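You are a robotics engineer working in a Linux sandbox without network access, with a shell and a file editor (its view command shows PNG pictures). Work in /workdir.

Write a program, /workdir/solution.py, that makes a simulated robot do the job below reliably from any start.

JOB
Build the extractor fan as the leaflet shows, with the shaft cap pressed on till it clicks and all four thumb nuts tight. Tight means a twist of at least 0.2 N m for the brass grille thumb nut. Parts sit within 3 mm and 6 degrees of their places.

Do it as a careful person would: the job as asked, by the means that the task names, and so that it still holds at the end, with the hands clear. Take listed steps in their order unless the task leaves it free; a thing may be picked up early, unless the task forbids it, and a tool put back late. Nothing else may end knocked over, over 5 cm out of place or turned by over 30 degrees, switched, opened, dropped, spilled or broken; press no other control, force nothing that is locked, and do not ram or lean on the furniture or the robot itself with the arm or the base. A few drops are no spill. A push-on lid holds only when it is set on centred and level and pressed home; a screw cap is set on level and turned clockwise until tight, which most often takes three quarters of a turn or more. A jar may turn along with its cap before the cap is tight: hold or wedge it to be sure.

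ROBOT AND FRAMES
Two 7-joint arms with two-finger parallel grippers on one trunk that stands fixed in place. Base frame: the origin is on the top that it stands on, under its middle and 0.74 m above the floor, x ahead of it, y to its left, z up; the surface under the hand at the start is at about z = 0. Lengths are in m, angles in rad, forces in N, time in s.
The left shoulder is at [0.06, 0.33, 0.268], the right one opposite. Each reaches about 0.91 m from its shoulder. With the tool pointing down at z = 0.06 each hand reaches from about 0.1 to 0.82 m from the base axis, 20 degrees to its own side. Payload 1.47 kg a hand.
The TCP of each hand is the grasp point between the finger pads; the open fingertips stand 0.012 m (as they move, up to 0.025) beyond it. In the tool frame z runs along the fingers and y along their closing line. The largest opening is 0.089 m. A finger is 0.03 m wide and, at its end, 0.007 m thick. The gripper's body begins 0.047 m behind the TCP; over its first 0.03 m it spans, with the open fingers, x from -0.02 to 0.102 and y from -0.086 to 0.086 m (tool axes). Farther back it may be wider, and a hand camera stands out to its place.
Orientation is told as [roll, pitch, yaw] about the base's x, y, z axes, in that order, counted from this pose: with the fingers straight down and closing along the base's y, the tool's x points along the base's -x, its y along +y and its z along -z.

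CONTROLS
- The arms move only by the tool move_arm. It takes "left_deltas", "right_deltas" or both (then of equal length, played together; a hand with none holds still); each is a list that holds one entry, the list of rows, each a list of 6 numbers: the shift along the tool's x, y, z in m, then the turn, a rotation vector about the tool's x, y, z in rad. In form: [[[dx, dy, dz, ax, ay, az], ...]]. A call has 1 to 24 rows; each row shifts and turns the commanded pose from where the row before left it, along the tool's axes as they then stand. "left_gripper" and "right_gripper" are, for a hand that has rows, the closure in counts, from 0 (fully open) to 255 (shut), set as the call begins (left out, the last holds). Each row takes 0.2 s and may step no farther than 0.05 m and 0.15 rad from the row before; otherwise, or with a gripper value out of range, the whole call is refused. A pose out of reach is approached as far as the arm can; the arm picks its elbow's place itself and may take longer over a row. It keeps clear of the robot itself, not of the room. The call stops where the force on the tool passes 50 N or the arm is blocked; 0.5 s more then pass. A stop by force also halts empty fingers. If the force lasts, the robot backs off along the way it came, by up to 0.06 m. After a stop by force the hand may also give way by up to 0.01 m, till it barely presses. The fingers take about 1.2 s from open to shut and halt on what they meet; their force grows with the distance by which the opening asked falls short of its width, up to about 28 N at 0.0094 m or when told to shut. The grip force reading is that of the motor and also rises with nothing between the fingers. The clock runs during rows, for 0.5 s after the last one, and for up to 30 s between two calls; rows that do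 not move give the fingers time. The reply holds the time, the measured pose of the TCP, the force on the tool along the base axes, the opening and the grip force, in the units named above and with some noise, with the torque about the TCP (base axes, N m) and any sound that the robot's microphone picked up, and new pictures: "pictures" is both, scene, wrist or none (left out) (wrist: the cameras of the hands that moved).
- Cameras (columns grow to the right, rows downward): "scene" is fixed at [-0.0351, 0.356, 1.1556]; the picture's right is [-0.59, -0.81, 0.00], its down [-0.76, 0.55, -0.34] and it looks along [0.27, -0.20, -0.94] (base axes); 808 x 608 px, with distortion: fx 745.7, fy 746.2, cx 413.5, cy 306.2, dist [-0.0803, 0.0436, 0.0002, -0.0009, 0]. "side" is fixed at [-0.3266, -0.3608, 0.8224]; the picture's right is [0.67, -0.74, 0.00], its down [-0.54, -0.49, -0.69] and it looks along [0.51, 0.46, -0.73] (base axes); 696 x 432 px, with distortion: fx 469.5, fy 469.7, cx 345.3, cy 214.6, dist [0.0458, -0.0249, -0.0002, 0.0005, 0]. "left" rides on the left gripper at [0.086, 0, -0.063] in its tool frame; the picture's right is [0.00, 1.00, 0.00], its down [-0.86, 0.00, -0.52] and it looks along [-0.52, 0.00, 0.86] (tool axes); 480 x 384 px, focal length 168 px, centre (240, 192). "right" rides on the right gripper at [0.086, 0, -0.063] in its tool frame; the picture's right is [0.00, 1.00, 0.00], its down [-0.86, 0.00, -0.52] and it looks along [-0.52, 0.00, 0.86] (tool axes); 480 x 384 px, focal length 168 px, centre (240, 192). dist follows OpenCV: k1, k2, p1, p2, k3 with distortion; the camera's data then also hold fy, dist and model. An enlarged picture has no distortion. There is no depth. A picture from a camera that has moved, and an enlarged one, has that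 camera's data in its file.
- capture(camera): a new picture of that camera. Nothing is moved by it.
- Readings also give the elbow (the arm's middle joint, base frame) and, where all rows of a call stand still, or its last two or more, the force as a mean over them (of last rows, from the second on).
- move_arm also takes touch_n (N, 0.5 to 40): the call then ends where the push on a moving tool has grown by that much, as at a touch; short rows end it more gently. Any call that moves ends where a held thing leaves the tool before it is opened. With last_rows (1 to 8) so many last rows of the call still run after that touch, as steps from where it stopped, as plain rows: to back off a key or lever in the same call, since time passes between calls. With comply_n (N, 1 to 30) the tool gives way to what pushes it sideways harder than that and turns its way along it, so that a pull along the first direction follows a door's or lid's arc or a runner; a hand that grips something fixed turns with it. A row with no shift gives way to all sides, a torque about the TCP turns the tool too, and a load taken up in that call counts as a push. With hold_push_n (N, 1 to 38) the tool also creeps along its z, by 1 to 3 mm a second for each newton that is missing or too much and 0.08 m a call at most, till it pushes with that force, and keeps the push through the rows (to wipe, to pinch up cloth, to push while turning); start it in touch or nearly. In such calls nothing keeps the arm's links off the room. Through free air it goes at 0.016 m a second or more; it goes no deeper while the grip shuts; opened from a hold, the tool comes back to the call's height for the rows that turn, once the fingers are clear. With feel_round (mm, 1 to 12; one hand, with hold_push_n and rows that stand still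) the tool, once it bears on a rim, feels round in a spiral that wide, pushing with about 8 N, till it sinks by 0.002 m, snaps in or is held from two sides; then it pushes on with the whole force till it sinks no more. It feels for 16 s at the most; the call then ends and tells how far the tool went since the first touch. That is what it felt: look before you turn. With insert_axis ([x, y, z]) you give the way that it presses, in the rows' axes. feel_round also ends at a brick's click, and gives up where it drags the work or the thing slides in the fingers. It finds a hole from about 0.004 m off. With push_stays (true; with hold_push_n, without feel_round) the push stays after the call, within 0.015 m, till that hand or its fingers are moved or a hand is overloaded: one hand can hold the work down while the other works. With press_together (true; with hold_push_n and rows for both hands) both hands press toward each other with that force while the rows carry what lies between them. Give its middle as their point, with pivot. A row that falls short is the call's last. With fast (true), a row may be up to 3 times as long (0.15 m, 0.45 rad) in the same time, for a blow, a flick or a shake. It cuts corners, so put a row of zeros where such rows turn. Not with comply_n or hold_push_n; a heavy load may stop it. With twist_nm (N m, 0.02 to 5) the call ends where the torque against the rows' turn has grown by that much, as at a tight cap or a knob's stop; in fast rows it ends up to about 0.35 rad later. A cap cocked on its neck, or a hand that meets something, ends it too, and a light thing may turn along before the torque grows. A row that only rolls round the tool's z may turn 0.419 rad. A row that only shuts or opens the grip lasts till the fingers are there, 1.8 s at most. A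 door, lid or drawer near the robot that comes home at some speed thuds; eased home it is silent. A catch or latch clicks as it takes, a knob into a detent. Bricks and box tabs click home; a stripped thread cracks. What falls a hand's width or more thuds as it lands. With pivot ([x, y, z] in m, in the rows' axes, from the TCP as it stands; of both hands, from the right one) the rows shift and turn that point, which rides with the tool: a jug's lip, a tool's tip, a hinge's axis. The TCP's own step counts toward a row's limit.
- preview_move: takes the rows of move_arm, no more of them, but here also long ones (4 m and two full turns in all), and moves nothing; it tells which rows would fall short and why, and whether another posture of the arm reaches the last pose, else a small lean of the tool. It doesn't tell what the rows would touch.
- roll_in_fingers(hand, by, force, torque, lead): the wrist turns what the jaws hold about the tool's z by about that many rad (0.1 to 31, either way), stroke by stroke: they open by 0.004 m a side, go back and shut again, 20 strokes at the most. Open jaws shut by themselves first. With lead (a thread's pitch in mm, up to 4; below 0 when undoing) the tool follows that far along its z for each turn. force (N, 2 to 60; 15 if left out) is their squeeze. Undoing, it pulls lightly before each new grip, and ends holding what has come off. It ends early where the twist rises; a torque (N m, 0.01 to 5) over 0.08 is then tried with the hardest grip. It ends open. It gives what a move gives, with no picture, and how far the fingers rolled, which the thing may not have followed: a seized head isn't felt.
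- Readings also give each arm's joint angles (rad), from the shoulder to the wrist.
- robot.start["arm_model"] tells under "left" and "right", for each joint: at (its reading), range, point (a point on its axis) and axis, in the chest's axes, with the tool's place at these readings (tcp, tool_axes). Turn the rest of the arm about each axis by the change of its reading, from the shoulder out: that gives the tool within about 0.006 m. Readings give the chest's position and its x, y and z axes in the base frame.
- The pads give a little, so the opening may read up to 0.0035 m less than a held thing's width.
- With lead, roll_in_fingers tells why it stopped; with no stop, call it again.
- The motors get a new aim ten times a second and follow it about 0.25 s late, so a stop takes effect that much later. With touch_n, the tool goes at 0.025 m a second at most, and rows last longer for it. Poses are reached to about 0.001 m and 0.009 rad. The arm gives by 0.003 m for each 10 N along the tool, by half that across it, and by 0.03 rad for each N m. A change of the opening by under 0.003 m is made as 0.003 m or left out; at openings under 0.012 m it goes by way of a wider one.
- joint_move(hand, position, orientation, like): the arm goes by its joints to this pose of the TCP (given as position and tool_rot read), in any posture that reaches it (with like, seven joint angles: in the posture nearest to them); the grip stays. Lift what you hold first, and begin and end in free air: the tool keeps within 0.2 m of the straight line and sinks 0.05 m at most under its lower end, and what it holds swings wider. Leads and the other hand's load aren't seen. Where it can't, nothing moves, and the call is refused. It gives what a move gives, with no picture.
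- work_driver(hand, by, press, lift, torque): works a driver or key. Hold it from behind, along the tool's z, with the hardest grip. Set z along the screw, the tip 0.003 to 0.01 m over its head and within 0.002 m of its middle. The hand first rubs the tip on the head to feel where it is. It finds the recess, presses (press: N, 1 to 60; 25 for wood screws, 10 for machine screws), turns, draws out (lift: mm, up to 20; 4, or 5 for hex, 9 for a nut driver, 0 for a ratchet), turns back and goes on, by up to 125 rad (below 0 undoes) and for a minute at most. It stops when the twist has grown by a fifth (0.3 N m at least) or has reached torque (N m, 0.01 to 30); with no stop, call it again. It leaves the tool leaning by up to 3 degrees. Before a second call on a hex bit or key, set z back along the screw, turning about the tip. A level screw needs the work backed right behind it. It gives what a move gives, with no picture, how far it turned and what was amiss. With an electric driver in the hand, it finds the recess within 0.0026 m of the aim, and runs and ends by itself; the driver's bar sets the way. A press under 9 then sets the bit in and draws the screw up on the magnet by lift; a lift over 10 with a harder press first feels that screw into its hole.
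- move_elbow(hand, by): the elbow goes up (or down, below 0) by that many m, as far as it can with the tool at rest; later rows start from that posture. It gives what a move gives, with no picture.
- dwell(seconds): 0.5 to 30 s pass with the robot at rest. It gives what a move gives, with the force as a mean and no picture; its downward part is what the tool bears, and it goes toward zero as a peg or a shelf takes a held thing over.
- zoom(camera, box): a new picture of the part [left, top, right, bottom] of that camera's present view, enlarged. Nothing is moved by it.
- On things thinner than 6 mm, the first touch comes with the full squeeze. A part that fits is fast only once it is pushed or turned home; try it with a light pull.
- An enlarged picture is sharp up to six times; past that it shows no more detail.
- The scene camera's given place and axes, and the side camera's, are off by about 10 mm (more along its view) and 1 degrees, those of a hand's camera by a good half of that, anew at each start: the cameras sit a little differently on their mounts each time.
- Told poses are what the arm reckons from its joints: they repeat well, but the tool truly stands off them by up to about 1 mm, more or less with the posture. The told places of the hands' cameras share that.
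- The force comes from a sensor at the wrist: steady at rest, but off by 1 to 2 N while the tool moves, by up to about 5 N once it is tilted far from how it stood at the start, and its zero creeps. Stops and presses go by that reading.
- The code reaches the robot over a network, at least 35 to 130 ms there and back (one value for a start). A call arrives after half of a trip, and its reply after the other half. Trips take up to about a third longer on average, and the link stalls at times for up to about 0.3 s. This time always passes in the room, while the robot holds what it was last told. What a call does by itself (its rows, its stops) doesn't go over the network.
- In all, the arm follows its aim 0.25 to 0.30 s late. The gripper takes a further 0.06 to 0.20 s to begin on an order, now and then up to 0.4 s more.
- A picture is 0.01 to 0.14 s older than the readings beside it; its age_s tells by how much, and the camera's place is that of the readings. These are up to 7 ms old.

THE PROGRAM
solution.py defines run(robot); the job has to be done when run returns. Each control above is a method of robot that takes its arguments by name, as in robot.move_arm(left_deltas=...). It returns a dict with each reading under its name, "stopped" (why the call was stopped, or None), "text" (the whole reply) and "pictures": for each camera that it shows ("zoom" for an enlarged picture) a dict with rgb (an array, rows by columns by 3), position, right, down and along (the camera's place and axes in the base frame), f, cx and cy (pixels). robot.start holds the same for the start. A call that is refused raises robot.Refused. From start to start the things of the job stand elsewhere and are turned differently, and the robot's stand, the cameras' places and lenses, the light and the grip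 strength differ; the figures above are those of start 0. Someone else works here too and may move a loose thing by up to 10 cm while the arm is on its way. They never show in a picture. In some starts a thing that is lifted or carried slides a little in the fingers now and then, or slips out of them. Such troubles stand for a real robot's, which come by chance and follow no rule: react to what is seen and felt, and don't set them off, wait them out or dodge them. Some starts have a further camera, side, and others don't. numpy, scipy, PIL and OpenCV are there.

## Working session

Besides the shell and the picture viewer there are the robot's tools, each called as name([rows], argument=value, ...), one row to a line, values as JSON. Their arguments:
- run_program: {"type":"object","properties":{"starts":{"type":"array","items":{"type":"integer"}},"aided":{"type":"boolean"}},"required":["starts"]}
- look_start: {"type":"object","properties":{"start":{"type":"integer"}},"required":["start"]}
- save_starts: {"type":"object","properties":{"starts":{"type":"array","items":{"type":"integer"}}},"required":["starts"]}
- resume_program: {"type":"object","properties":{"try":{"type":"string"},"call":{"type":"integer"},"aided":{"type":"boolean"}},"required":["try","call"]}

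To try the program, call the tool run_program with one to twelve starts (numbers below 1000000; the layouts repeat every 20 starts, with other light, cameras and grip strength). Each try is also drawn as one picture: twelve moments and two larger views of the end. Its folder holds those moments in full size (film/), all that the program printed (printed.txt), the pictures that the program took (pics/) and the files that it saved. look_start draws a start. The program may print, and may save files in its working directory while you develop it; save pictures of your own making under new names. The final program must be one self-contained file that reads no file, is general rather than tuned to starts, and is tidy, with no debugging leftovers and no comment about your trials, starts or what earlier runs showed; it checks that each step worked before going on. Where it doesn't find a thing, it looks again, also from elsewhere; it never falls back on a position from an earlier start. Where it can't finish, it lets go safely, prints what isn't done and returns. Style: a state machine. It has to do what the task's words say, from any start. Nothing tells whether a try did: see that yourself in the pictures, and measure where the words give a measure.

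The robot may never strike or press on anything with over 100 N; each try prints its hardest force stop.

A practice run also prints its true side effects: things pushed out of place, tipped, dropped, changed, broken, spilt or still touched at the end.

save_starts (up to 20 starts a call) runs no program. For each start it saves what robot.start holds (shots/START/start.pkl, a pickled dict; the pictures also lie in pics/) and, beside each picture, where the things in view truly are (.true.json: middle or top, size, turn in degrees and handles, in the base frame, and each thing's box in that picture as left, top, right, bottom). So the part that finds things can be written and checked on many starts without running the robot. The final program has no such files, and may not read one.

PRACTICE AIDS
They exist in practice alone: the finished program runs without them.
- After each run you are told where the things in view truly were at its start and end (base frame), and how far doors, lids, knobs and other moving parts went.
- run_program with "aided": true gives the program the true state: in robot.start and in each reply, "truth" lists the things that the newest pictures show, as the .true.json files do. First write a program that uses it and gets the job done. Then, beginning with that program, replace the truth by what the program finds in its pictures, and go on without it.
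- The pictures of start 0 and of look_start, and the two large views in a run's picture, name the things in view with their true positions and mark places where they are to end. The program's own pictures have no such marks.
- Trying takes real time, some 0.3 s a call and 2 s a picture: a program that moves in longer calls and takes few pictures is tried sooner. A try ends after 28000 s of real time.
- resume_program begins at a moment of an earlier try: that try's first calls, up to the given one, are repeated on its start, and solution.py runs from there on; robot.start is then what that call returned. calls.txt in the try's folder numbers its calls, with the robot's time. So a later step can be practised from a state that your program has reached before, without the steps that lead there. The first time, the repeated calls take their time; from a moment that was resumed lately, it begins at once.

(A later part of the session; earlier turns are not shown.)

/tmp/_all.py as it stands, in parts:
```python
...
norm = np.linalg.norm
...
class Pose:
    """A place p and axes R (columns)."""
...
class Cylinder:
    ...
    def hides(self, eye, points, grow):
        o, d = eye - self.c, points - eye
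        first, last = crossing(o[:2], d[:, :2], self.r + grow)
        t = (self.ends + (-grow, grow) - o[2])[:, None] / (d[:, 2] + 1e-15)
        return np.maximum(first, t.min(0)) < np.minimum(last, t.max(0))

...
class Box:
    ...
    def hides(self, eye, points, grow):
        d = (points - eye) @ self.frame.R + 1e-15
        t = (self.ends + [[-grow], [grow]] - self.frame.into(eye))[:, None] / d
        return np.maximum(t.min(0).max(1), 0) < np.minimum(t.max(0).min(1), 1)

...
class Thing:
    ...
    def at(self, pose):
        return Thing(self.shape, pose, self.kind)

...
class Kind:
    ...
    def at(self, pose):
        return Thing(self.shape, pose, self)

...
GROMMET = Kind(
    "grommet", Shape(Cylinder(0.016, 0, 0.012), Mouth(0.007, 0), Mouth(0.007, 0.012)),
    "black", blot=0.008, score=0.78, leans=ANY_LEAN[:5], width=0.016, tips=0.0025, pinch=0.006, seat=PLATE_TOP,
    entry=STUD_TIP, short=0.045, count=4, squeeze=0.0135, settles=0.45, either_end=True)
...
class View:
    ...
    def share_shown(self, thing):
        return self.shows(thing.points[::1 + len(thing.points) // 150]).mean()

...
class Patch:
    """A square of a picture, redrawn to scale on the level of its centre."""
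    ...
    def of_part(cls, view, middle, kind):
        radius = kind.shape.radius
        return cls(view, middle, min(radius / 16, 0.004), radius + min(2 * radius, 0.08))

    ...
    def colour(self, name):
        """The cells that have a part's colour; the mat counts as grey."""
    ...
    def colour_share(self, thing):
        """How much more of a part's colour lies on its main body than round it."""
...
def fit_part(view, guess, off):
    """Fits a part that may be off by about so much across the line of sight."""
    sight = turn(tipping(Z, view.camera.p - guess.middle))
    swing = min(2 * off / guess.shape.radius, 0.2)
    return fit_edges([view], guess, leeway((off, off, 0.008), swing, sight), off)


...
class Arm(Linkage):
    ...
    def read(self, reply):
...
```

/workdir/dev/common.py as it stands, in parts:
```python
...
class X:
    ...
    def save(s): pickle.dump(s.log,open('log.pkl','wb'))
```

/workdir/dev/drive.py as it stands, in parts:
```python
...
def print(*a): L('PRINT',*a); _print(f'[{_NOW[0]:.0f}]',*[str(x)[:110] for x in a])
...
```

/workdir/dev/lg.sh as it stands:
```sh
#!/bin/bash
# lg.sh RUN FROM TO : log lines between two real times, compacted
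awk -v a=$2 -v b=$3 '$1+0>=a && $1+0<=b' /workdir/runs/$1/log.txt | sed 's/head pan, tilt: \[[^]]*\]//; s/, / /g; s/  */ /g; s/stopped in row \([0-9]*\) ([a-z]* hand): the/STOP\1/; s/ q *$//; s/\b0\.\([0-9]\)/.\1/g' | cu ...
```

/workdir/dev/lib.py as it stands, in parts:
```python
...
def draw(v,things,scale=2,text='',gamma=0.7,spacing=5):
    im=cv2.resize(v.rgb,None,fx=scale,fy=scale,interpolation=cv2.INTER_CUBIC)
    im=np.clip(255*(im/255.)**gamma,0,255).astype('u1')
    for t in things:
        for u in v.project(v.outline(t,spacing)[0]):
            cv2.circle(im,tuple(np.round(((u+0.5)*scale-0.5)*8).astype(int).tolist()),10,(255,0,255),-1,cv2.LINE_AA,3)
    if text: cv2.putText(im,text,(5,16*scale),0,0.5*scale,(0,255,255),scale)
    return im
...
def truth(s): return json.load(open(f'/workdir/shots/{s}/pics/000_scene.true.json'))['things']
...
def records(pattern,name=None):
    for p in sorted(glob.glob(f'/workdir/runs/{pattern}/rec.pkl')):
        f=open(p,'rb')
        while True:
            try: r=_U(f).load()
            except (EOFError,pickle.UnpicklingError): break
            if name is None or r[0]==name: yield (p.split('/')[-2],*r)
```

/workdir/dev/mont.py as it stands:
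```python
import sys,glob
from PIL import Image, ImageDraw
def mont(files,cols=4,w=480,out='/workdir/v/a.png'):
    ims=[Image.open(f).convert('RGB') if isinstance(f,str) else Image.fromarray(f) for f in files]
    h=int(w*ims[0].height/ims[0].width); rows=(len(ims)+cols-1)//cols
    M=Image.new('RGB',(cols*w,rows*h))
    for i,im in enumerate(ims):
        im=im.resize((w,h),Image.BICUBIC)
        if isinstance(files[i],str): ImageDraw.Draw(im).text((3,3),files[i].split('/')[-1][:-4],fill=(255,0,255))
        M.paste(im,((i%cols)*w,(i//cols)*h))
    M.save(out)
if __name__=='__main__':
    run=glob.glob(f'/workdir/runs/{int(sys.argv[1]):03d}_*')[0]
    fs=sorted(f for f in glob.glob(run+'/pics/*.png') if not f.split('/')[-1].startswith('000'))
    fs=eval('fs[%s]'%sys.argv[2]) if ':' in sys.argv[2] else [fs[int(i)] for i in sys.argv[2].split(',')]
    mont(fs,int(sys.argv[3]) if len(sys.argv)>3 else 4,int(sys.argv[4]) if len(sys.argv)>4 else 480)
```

```bash
cd /workdir
cat > dev/st.sh <<'EOF'
#!/bin/bash
# st.sh RUN [FROM TO]: states in short
awk -v a=${2:-0} -v b=${3:-99999} '$1+0>=a && $1+0<=b { if ($2=="==") { if ($3=="next_part") printf "\n"; else {k=($4!=last)?$4":":""; last=$4; printf "%s%s@%s ", k, substr($3,1,4), $1} } else if ($2=="PRINT") {printf "[%s] ", substr($0,index($0,"PRINT")+6,50)} }' /workdir/runs/$1/log.txt | cut -c1-${4:-420}; echo
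EOF
chmod +x dev/st.sh; for s in 42 48 41; do dev/st.sh 020_start$s 0 99999 260; done; dev/lg.sh 020_start42 2990 3104 170 | head -30
```

```text
None:set_@0 
flap:find@239 appr@242 grip@248 fit@261 chec@307 
grommet:find@309 appr@313 grip@324 fit@333 chec@349 
find@350 appr@352 find@358 appr@414 find@419 appr@479 find@487 appr@568 find@574 appr@629 find@636 appr@694 find@702 appr@759 find@766 appr@821 find@826 appr@886 find@894 appr@963 find@969 appr@1045 find@1053 appr@1136 find@1145 appr@1215 find@1225 appr@1301 f

None:set_@0 
flap:find@311 appr@314 grip@322 fit@332 chec@348 
grommet:find@349 appr@351 find@353 appr@417 find@419 appr@487 find@490 appr@579 find@582 appr@651 find@655 appr@719 find@721 appr@806 find@810 appr@887 find@889 appr@958 find@962 appr@1046 find@1050 appr@1160 find@1163 appr@1247 find@1251 appr@1368 find@1373 a

None:set_@0 
flap:find@320 appr@325 grip@332 fit@340 chec@373 
grommet:find@374 appr@377 grip@387 appr@393 find@401 appr@403 grip@408 fit@418 chec@434 
find@436 appr@437 grip@446 fit@454 chec@468 
find@469 appr@476 find@478 appr@530 find@538 appr@595 find@599 appr@669 find@672 appr@731 find@735 appr@804 find@808 appr@885 find@888 appr@956 find@958 appr@1022 find@1028 appr@1087 find@1092 appr@1185 find@1187 appr@1244 find@1247 appr@1328 find@1330 appr@13

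 3004 #926 1514.7 jo l [.3266 .2595 .1363] [-.002 .002 -1.05] F [-.6 .2 .4] T .02 w .0277 q [.3 -.6 -.0 2.8 -.0 .9 2.4]
 3004 pick left grommet[.3259 .2597 .009 ] t0.00 y0.00 pitch .0 pinch [ 0. 0. 21.5] True
 3004 == approach grommet t=1514.7 call=926
 3009 recognise grommet [.3273 .2574 .009 ] None 
 3009 refit left grommet[.3259 .2597 .009 ] t0.00 y0.00 -> None
 3009 == find grommet t=1514.7 call=930
 3010 #931 1518.4 jo l [.3237 .2587 .2589] [.0 -.002 -1.051] F [-.1 .2 .0] T .01 w .0277 q [.3 -.7 -.0 2.6 -.0 1.3 2.4]
 3013 recognise grommet [.3282 .259 .0045] grommet[.3259 .2594 .0086] t0.01 y0.00 s0.91 err[-.2 -.5 -.4] tilt 1/0
 3052 #943 1542.7 jo l [.3254 .2594 .1365] [-.004 .002 -1.051] F [-.4 -.2 -.2] T .02 w .0277 q [.3 -.6 -.0 2.8 -.0 .9 2.4]
 3052 pick left grommet[.3257 .2596 .009 ] t0.00 y0.00 pitch .0 pinch [ 0. 0. 21.5] True
 3052 == approach grommet t=1542.7 call=943
 3058 recognise grommet [.3271 .2573 .009 ] None 
 3058 refit left grommet[.3257 .2596 .009 ] t0.00 y0.00 -> None
 3058 == find grommet t=1542.7 call=948
 3060 #949 1547.4 jo l [.3241 .2594 .2591] [.0 -.002 -1.051] F [-.3 .0 -.3] T .01 w .0277 q [.3 -.7 -.0 2.6 -.0 1.3 2.4]
 3062 recognise grommet [.3285 .2577 .0045] grommet[.3258 .2597 .0101] t0.02 y0.00 s0.92 err[-.3 -.2 1.1] tilt 1/0
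 3097 #960 1570.3 jo l [.3263 .2594 .1371] [-.002 .002 -1.051] F [-.4 .1 .5] T .02 w .0277 q [.3 -.6 -.0 2.8 .0 .9 2.3]
 3097 pick left grommet[.3258 .2596 .009 ] t0.00 y0.00 pitch .0 pinch [ 0. 0. 21.5] True
 3097 == approach grommet t=1570.3 call=960
 3102 recognise grommet [.3272 .2573 .009 ] None 
 3102 refit left grommet[.3258 .2596 .009 ] t0.00 y0.00 -> None
 3102 == withdraw grommet t=1570.3 call=964
 3103 #965 1573.8 mo l [.3253 .2597 .2448] [.0 -.002 -1.049] F [-.1 .5 .0] T .02 w .0277
 3104 #966 1575.8 jo l [.4583 .4754 .4778] [.068 -.065 -.454] F [.2 .0 -.1] T .02 w .0277 q [-.3 -.2 -.0 1.5 -.0 1.7 2.3]
 3104 PRINT Not fitted: grommet x3 motor x1 impeller x1 cap x1 sleeve x4 grille x1 nut x4
```

```bash
cd /workdir && cat > /tmp/t.py <<'EOF'
exec(open('/workdir/dev/lib.py').read())
ims=[]
for s in (42,48,41):
  n=0
  for run,_,a,r in records(f'020_start{s}','recognise'):
    v,k,seed=a
    if k is GROMMET and r is None and n<1:
        n+=1
        T=[t for t in truth(s-40) if 'grommet' in t['name']]
        c=min((np.array(t['centre']) for t in T),key=lambda c:norm(c-seed))
        f=fit_part(v,GROMMET.at(Pose(c-Z*0.006)),0.002)
        P=Patch.of_part(v,f.thing.middle,k)
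        print(run,c,f.score,v.share_shown(f.thing),P.colour_share(f.thing))
        for cv in v.covers:
            h=cv.hides(v.camera.p,f.thing.points,0.0007).mean()
            if h>0: print('  ',h,cv.kind and cv.kind.name,cv.pose.p)
        ims.append(np.vstack([cv2.resize(draw(v,[f.thing],1),(400,320)),np.dstack([cv2.resize((P.colour('black')*155+P.seen*100).astype('u1'),(400,320))]*3)]))
        break
Image.fromarray(np.hstack(ims)).save('/workdir/v/a.png')
EOF
OMP_NUM_THREADS=1 python3 /tmp/t.py
```

```text
020_start42 [0.326 0.26  0.015] 0.8959477497247084 0.5 0.7817258883248731
   0.5 sleeve [0.3079 0.2901 0.009 ]
020_start48 [0.448 0.088 0.015] 0.9494211168743492 1.0 0.20921985815602837
020_start41 [0.254 0.014 0.015] 0.9126170198537144 0.5416666666666666 0.559191580711032
   0.4583333333333333 sleeve [ 0.2582 -0.0209  0.009 ]
```

View /workdir/v/a.png

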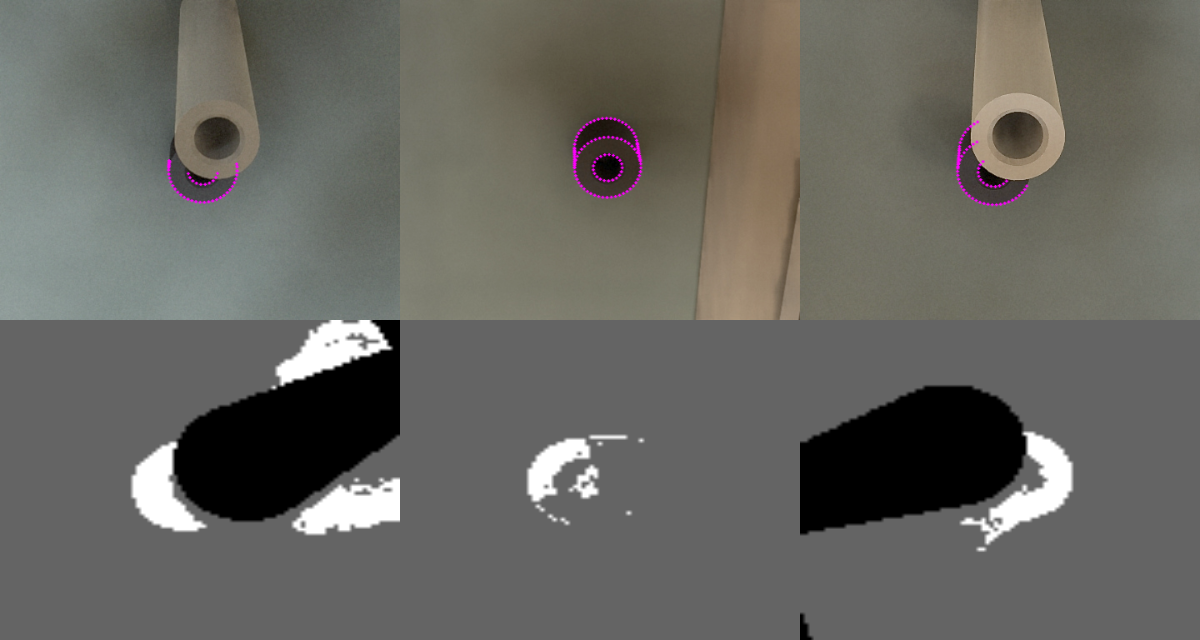

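```bash
cd /workdir && dev/st.sh 020_start44 0 99999 400; dev/st.sh 020_start40 0 99999 500 | sed -n '4,8p;16,20p'; for s in 44 49 40; do grep -B4 "left the tool\|left the fing" runs/020_start$s/log.txt | grep "^ *[0-9]* *#" | sed 's/, / /g; s/  */ /g' | cut -c1-150; echo; done
```

```text
None:set_@0 
flap:find@228 appr@232 grip@241 fit@253 chec@307 
grommet:find@308 appr@312 grip@316 fit@325 chec@339 
find@340 appr@343 grip@348 fit@357 [FIT: the left arm was stopped on its way: stopped ] reco@360 find@363 appr@566 grip@567 fit@579 chec@650 
find@651 appr@748 grip@750 [GRIP: the left hand was stopped: stopped in row 2 ] reco@757 find@761 appr@807 grip@809 fit@816 chec@831 
find@832 appr@850 find@860 [FIND: there is no way to take the grommet] reco@866 find@873 [FIND: there is no way to take the grommet] reco@952 find@954 [FIND: there is no way to take the grommet] reco@1027 find@1029 [FIND: there is no way to take the grommet] reco@1099 find@1101 [FIND: there is no way to take the grommet] reco@1184 find@1187 [FIND: there is no way to take the grommet] reco@1275 fin

find@484 appr@486 grip@491 fit@502 chec@524 
find@525 appr@527 grip@538 fit@550 chec@574 
find@575 appr@578 grip@580 fit@593 [FIT: the grommet has left the fingers] reco@605 fit@613 chec@633 
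motor:find@634 appr@638 grip@643 fit@656 chec@677 
impeller:find@678 appr@683 grip@685 fit@696 chec@781 pres@783 chec@903 
find@2791 appr@2794 grip@2797 fit@2809 chec@2825 scre@2826 chec@3130 
find@3131 appr@3139 grip@3141 fit@3150 chec@3166 scre@3166 chec@3502 
find@3503 appr@3516 grip@3520 fit@3528 [FIT: the nut does not go on] reco@3651 set_@3653 find@3661 appr@3662 grip@3663 fit@3674 [FIT: the nut does not go on] reco@3800 set_@3802 find@3811 appr@3812 grip@3814 fit@3825 [FIT: the nut does not go on] reco@3946 set_@3948 find@3963 appr@3964 grip@3965 fit@3976 [FIT: the nut does not go on] reco@4103 set_@4105 find@4116 appr@4117 grip@4119 fit@4127 [FIT: the nut does not go on] reco@4251 set_@4252 find@4263 appr@4264 grip@4266 fit@4277 [FIT: the nut do

 357 #187 215.8 mo l [0.3757 -0.1254 0.2083] [-0.002 -0.009 -1.565] F [0.1 0.7 -0.6] T 0.02 w 0.0144 q 
 360 #189 217.7 jo l [0.2692 -0.0466 0.21] [0.002 -0.005 -1.581] F [0.3 0.6 0.2] T 0.02 w 0.0132 q [1.0 -0.1 0.1 2.2 0.0 1.0 2.6] heard: thud stopped 
 755 #308 438.2 mo l [0.1416 -0.1385 0.0263] [0.0 0.002 2.098] F [0.1 0.7 0.1] T 0.02 w 0.03 q 
 756 #309 440.0 mo l [0.1417 -0.1381 0.0267] [-0.004 -0.007 2.098] F [0.6 0.8 0.1] T 0.02 w 0.0144 q 
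 757 #310 441.1 mo l [0.1417 -0.1374 0.092] [-0.002 -0.002 2.098] F [0.2 0.8 0.1] T 0.02 w 0.0136 q stopped in row 2 (left hand): the held thing left 

 492 #273 295.7 mo l [0.1007 -0.0694 0.0272] [0.002 -0.004 1.574] F [0.3 0.4 -0.3] T 0.0 w 0.0276 q 
 494 #274 297.1 mo l [0.1007 -0.0694 0.0271] [0.002 -0.004 1.574] F [0.2 0.2 -0.2] T 0.0 w 0.0136 q 
 495 #275 298.1 mo l [0.1001 -0.0693 0.1185] [0.003 -0.009 1.574] F [0.3 0.5 -0.4] T 0.0 w 0.0133 q stopped in row 3 (left hand): the held thing left 
 540 #291 323.4 mo l [0.1001 -0.0672 0.0523] [0.002 -0.002 3.14] F [-0.1 0.4 -0.6] T 0.0 w 0.0267 q 
 542 #293 325.1 mo l [0.1008 -0.0675 0.0279] [0.002 -0.002 3.14] F [0.2 0.3 -0.1] T 0.0 w 0.0267 q 
 545 #294 327.1 mo l [0.1008 -0.0673 0.0279] [0.0 -0.002 3.14] F [0.1 0.3 -0.3] T 0.0 w 0.0143 q stopped in row 1 (left hand): the held thing left the

 601 #315 346.2 mo l [0.3372 0.1522 0.1885] [0.007 -0.002 0.257] F [-0.1 -0.1 0.1] T 0.0 w 0.0149 q 
 605 #316 347.6 mo l [0.3376 0.1522 0.172] [0.007 -0.002 0.257] F [1.1 -0.2 0.8] T 0.0 w 0.0149 q stopped in row 4 (left hand): the held thing left th
```

```bash
cd /workdir && ls runs | tr '\n' ' '; grep -n -i "grommet\|0\.011[0-9]" runs/006*/printed.txt | cut -c1-160 | head -20; ls runs/006*/pics | grep png | tr '\n' ' '; dev/lg.sh 020_start40 593 612 170 | head -20
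```

```text
002_start1 003_start3 004_start3 005_start3 006_start3 007_start3 008_start3 009_start3 010_start3 011_start3 012_start3 013_start24 013_start25 013_start28 013_start29 014_start20 014_start21 014_start22 014_start23 014_start26 014_start27 014_start30 014_start31 014_start32 014_start33 014_start36 014_start37 015_start44 015_start45 015_start48 015_start51 016_start44 016_start48 016_start49 016_start51 017_start42 017_start43 018_start42 018_start43 019_start42 019_start43 020_start40 020_start41 020_start42 020_start44 020_start48 020_start49 16:grip 255 t 27.5 l [0.455, 0.1205, 0.0404] [-0.003, 0.0, 1.571] F [-0.2, 0.2, 0.1] T [-0.05, -0.03, 0.0] w 0.0119 28.0 []
17:lift t 29.3 l [0.4553, 0.1196, 0.2401] [-0.001, -0.002, 1.571] F [0.0, 0.2, -0.4] T [-0.02, 0.0, -0.01] w 0.0119 28.0 []
18:jm t 31.7 l [0.3301, -0.04, 0.2396] [-0.003, 0.0, 1.571] F [-0.1, 0.2, -0.2] T [-0.02, -0.03, 0.01] w 0.0119 27.8 []
20:above t 33.2 l [0.33, -0.0394, 0.0971] [0.0, 0.002, 1.57] F [0.0, 0.0, -0.3] T [-0.01, 0.02, 0.01] w 0.0119 27.5 []
21:PUT flap t 36.3 l [0.3308, -0.0387, 0.0503] [0.002, 0.002, 1.57] F [0.1, 0.2, 0.7] T [0.0, -0.03, 0.0] w 0.0119 27.7 ["stopped in row 4 (left hand): the forc
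28:grip 255 t 49.5 l [0.5145, -0.0211, 0.0356] [0.0, 0.0, -0.002] F [0.3, 0.0, 0.2] T [-0.01, 0.04, 0.01] w 0.0116 27.8 []
29:lift t 51.3 l [0.5146, -0.0208, 0.2397] [0.002, 0.002, 0.0] F [0.0, 0.0, 0.0] T [0.0, 0.0, 0.01] w 0.0116 27.8 []
30:jm t 54.3 l [0.3874, 0.0184, 0.2402] [-0.004, 0.003, 1.571] F [0.1, -0.1, -0.1] T [0.01, 0.02, 0.02] w 0.0116 27.7 []
32:above t 55.4 l [0.3882, 0.0176, 0.1889] [0.003, -0.005, 1.569] F [0.1, 0.2, 0.1] T [-0.02, 0.01, 0.01] w 0.0116 28.4 []
33:PUT grommet t 57.2 l [0.3883, 0.0176, 0.1756] [0.005, -0.005, 1.567] F [0.1, 0.1, 0.0] T [-0.02, 0.02, 0.01] w 0.0145 28.5 ["stopped in row 1 (left hand): th
40:grip 255 t 69.7 l [0.137, 0.1287, 0.0269] [0.0, -0.002, -2.682] F [0.2, 0.0, 0.1] T [0.0, 0.03, 0.01] w 0.0116 27.9 []
41:lift t 71.5 l [0.1363, 0.1291, 0.2399] [0.0, -0.002, -2.684] F [0.3, -0.1, -0.2] T [0.02, 0.04, 0.01] w 0.0116 27.7 []
42:jm t 75.1 l [0.2721, 0.0173, 0.2398] [-0.003, 0.0, 1.569] F [0.1, 0.1, 0.2] T [-0.01, 0.0, 0.01] w 0.0116 28.1 []
44:above t 76.2 l [0.2717, 0.0192, 0.1888] [0.003, 0.002, 1.569] F [0.2, 0.2, 0.2] T [-0.04, 0.03, 0.01] w 0.0116 27.4 []
45:PUT grommet t 80.8 l [0.2717, 0.0184, 0.1047] [0.003, 0.002, 1.569] F [0.1, 0.1, 0.5] T [-0.01, -0.02, 0.01] w 0.0149 27.5 ["stopped in row 4 (left hand): th
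54:grip 255 t 97.5 r [0.3483, -0.1648, 0.0354] [-0.002, 0.0, -1.576] F [0.0, 0.3, 0.0] T [-0.04, -0.02, 0.0] w 0.0116 28.3 []
55:lift t 99.3 r [0.3479, -0.1652, 0.241] [-0.002, 0.0, -1.576] F [0.3, 0.6, 0.1] T [-0.08, 0.04, -0.01] w 0.0116 27.8 []
56:jm t 100.9 r [0.388, -0.0979, 0.2402] [-0.002, 0.002, -1.567] F [0.1, 0.2, 0.0] T [-0.04, 0.02, 0.0] w 0.0116 27.4 []
58:above t 102.0 r [0.3878, -0.0981, 0.1887] [0.003, -0.002, -1.569] F [0.4, 0.3, -0.2] T [-0.05, 0.07, 0.0] w 0.0116 27.8 []
59:PUT grommet t 106.1 r [0.3882, -0.0983, 0.1073] [0.002, -0.002, -1.569] F [0.2, 0.6, -0.3] T [-0.04, 0.01, 0.0] w 0.0149 28.0 []
000_left.png 000_right.png 000_scene.png 000_side.png 020_zoom.png 023_zoom.png 026_zoom.png 029_zoom.png 032_scene.png 039_zoom.png 042_zoom.png 045_zoom.png 048_zoom.png 051_scene.png 058_zoom.png 061_zoom.png 064_zoom.png 067_zoom.png 070_scene.png 079_zoom.png 081_zoom.png 085_zoom.png 087_zoom.png 091_scene.png 098_zoom.png 100_zoom.png 104_zoom.png 106_zoom.png 109_scene.png 117_zoom.png 119_zoom.png 123_zoom.png 125_zoom.png 129_scene.png  593 fit_held v grommet[.4591 .2668 .1802] t0.01 y-.01 P[.4598 .2669 .2079] -> grommet[.4603 .2662 .18 ] t0.03 y-.01 s0.79
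 593 in hand True [-1. -1. .2] [-0. -1.1 -0. ] err[ 1.1 -.9 -1.1] tilt 1/0
 593 == fit grommet t=341.0 call=309
 596 #310 343.1 jo l [.3855 .1648 .2086] [-.003 .018 .257] F [-.1 -.2 .3] T -.01 w .0149 q [.5 -.3 -.0 2.4 .0 1.1 -2.4]
 596 fit_held v grommet[.3854 .1637 .1807] t0.00 y-.02 P[.3855 .1648 .2086] -> grommet[.3854 .1641 .1802] t0.02 y-.02 s0.82
 596 in hand True [-.1 .4 .5] [.1 .9 0. ] err[ 1.5 .1 -.8] tilt 1/1
 597 fit locate_fan thing[.2806 .2114 .0089] t0.00 y-.02 s0.85 moved [ 1. 1.9 -.1] 
 599 #313 345.2 mo l [.3372 .1518 .2097] [.003 .007 .257] F [-.3 .0 .1] T .0 w .0149
 600 fit_held v grommet[.3373 .1513 .1813] t0.00 y-.02 P[.3372 .1518 .2097] -> grommet[.3372 .1515 .1813] t0.00 y-.02 s0.84
 600 in hand True [ .1 .2 -0. ] [.1 .1 0. ] err[ 1.2 -.5 -.7] tilt 0/0
 600 fit locate_fan thing[.2806 .2109 .0096] t0.00 y-.02 s0.79 moved [ .1 -.5 .6] 
 601 #315 346.2 mo l [.3372 .1522 .1885] [.007 -.002 .257] F [-.1 -.1 .1] T .0 w .0149
 605 #316 347.6 mo l [.3376 .1522 .172] [.007 -.002 .257] F [1.1 -.2 .8] T .0 w .0149 q STOP4 held thing left the tool; the commanded pose is now the measured one
 605 !! Setback('the grommet has left the fingers')
 605 PRINT FIT: the grommet has left the fingers
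 605 == recover grommet t=347.6 call=316
 606 fit_held v grommet[.3378 .1521 .1436] t0.01 y-.02 P[.3376 .1522 .172 ] -> grommet[.3393 .1521 .1441] t0.23 y-.03 s0.86
 606 in hand True [-1.5 -.3 -.4] [ .1 -13. .2] err[ 1. -.3 -.1] tilt 13/13
```

```bash
cd /workdir && sed -n '30,36p;43,49p;57,63p' runs/006*/printed.txt | cut -c1-260; sed -n 1,200p runs/006*/calls.txt | sed -n '40,48p' ; grep -n "touch_n\|def put" -r dev/e*.py | head; python3 - <<'EOF'
import cv2,numpy as np
fs=[f'runs/006_start3/pics/{n}_zoom.png' for n in ('042','045','064')]
cv2.imwrite('v/a.png',np.hstack([cv2.resize(cv2.imread(f),(440,352)) for f in fs]))
EOF
```

```text
jm t 54.3 l [0.3874, 0.0184, 0.2402] [-0.004, 0.003, 1.571] F [0.1, -0.1, -0.1] T [0.01, 0.02, 0.02] w 0.0116 27.7 []
   like [ 0.76 -0.06  0.    2.08  0.    1.13 -0.81] 0.0 got [0.714, -0.068, 0.045, 2.084, 0.003, 1.122, -0.815] real 3.08
above t 55.4 l [0.3882, 0.0176, 0.1889] [0.003, -0.005, 1.569] F [0.1, 0.2, 0.1] T [-0.02, 0.01, 0.01] w 0.0116 28.4 []
PUT grommet t 57.2 l [0.3883, 0.0176, 0.1756] [0.005, -0.005, 1.567] F [0.1, 0.1, 0.0] T [-0.02, 0.02, 0.01] w 0.0145 28.5 ["stopped in row 1 (left hand): the force on the tool changed by as much as was asked; the commanded pose now lies on the row's line, as 
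grip 175 t 58.6 l [0.3885, 0.0176, 0.1758] [0.005, -0.005, 1.569] F [0.1, 0.1, 0.0] T [-0.02, 0.02, 0.01] w 0.0281 0.1 ['heard: thud']
up t 59.8 l [0.3873, 0.0186, 0.2401] [0.004, -0.004, 1.567] F [0.1, 0.3, 0.0] T [-0.03, 0.02, 0.01] w 0.0281 0.2 []
   TRUTH [([0.388, 0.018, 0.051], -159.0, 0, [0.045, 0.057]), ([0.137, 0.129, 0.006], -180.0, 0, [0.0, 0.012]), ([0.348, -0.165, 0.015], -161.0, 0, [0.009, 0.021]), ([0.213, -0.211, 0.015], -52.0, 0, [0.009, 0.021])]
   like [ 0.97 -0.32  0.    2.33  0.    1.13 -0.6 ] 0.0 got [0.972, -0.316, 0.003, 2.328, -0.002, 1.127, -0.597] real 4.18
above t 76.2 l [0.2717, 0.0192, 0.1888] [0.003, 0.002, 1.569] F [0.2, 0.2, 0.2] T [-0.04, 0.03, 0.01] w 0.0116 27.4 []
PUT grommet t 80.8 l [0.2717, 0.0184, 0.1047] [0.003, 0.002, 1.569] F [0.1, 0.1, 0.5] T [-0.01, -0.02, 0.01] w 0.0149 27.5 ["stopped in row 4 (left hand): the force on the tool changed by as much as was asked; the commanded pose now lies on the row's line, as 
grip 175 t 82.2 l [0.2717, 0.0185, 0.1047] [0.003, 0.002, 1.569] F [0.0, 0.1, 0.2] T [0.0, -0.01, 0.02] w 0.0281 0.0 []
up t 83.8 l [0.2721, 0.0183, 0.24] [0.003, 0.002, 1.569] F [0.0, 0.0, -0.2] T [0.0, -0.02, 0.01] w 0.0281 0.0 []
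   TRUTH [([0.388, 0.019, 0.051], -159.0, 0, [0.045, 0.057]), ([0.272, 0.019, 0.051], 72.0, 0, [0.045, 0.057]), ([0.348, -0.165, 0.015], -161.0, 0, [0.009, 0.021]), ([0.213, -0.211, 0.015], -52.0, 0, [0.009, 0.021])]
jm t 85.8 l [0.3496, 0.3008, 0.2499] [0.003, 0.0, 2.501] F [0.1, 0.0, -0.2] T [0.0, 0.01, 0.01] w 0.0281 0.0 []
   like [ 0.62 -0.23  0.    2.25  0.    1.12 -0.96] 0.0 got [0.621, -0.234, -0.005, 2.251, 0.002, 1.124, -0.958] real 1.47
above t 102.0 r [0.3878, -0.0981, 0.1887] [0.003, -0.002, -1.569] F [0.4, 0.3, -0.2] T [-0.05, 0.07, 0.0] w 0.0116 27.8 []
PUT grommet t 106.1 r [0.3882, -0.0983, 0.1073] [0.002, -0.002, -1.569] F [0.2, 0.6, -0.3] T [-0.04, 0.01, 0.0] w 0.0149 28.0 []
grip 175 t 107.5 r [0.3882, -0.0983, 0.1074] [0.002, -0.002, -1.569] F [0.1, 0.4, -0.1] T [-0.06, 0.01, 0.0] w 0.0281 0.2 []
up t 108.8 r [0.3877, -0.098, 0.2403] [0.003, 0.0, -1.569] F [0.5, 1.0, 0.4] T [-0.15, 0.07, 0.0] w 0.0281 0.1 []
   TRUTH [([0.388, 0.018, 0.051], -159.0, 0, [0.045, 0.057]), ([0.272, 0.019, 0.051], 72.0, 0, [0.045, 0.057]), ([0.388, -0.098, 0.051], -142.0, 0, [0.045, 0.057]), ([0.213, -0.211, 0.015], -52.0, 0, [0.009, 0.021])]
jm t 110.9 r [0.2131, -0.2112, 0.2199] [0.0, 0.002, -2.403] F [0.1, 0.6, -0.2] T [-0.09, 0.02, 0.0] w 0.0281 0.1 []
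40 58.6 s move_arm
41 59.8 s move_arm
42 59.9 s capture
43 63.6 s joint_move
44 64.7 s move_arm
45 66.2 s move_arm
46 68.1 s move_arm
47 69.7 s move_arm
48 69.8 s zoom
dev/e3.py:14:        A.go(p+[0,0,0.03],down(yaw),tag=None); A.go(p,down(yaw),touch_n=5,tag='down'); A.grip(255)
dev/e3.py:17:    def put(A,xy,z0,z1,yaw,w,tag,half=0.02,touch=6,release=True):
dev/e3.py:20:        A.rows([[0,0,(A.p[2]-z1)/4,0,0,0]]*4,touch_n=touch); A.show('PUT '+tag); snap(A,tag+' in',half)
dev/e3.py:25:    L.jm([0.33,0.1,0.2],down(1.57)); L.grip(200); L.go([0.33,0.1,0.045],down(1.57)); L.go([0.33,0.1,0.02],touch_n=3,step=0.002,tag='mat'); L.go([0.33,0.1,0.2])
dev/e3.py:26:    L.jm([0.33,0.022,0.2],down(0)); L.grip(255); L.go([0.33,0.022,0.08],down(0)); L.go([0.33,0.022,0.055],touch_n=3,step=0.002,tag='plate'); L.go([0.33,0.022,0.22])
dev/e4.py:14:        A.go(p+[0,0,0.03],down(yaw),tag=None); A.go(p,down(yaw),touch_n=5,tag='down'); A.grip(255)
dev/e4.py:17:    def put(A,xy,z0,z1,yaw,w,tag,half=0.02,touch=6,release=True):
dev/e4.py:20:        A.rows([[0,0,(A.p[2]-z1)/4,0,0,0]]*4,touch_n=touch); A.show('PUT '+tag); snap(A,tag+' in',half)
dev/e4.py:27:    Rr.jm([0.46,-0.19,0.2],down(-1.57)); Rr.grip(cnt(0.034)); Rr.go([0.46,-0.19,0.065],down(-1.57)); Rr.go([0.46,-0.19,0.04],touch_n=2,step=0.003,tag='blades'); z=Rr.p[2]+0.002; Rr.go([0.46,-0.19,0.2])
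dev/e4.py:42:        A.go(p+[0,0,0.03],down(yaw),tag=None); A.go(p,down(yaw),touch_n=5,tag='down'); A.grip(255)
```

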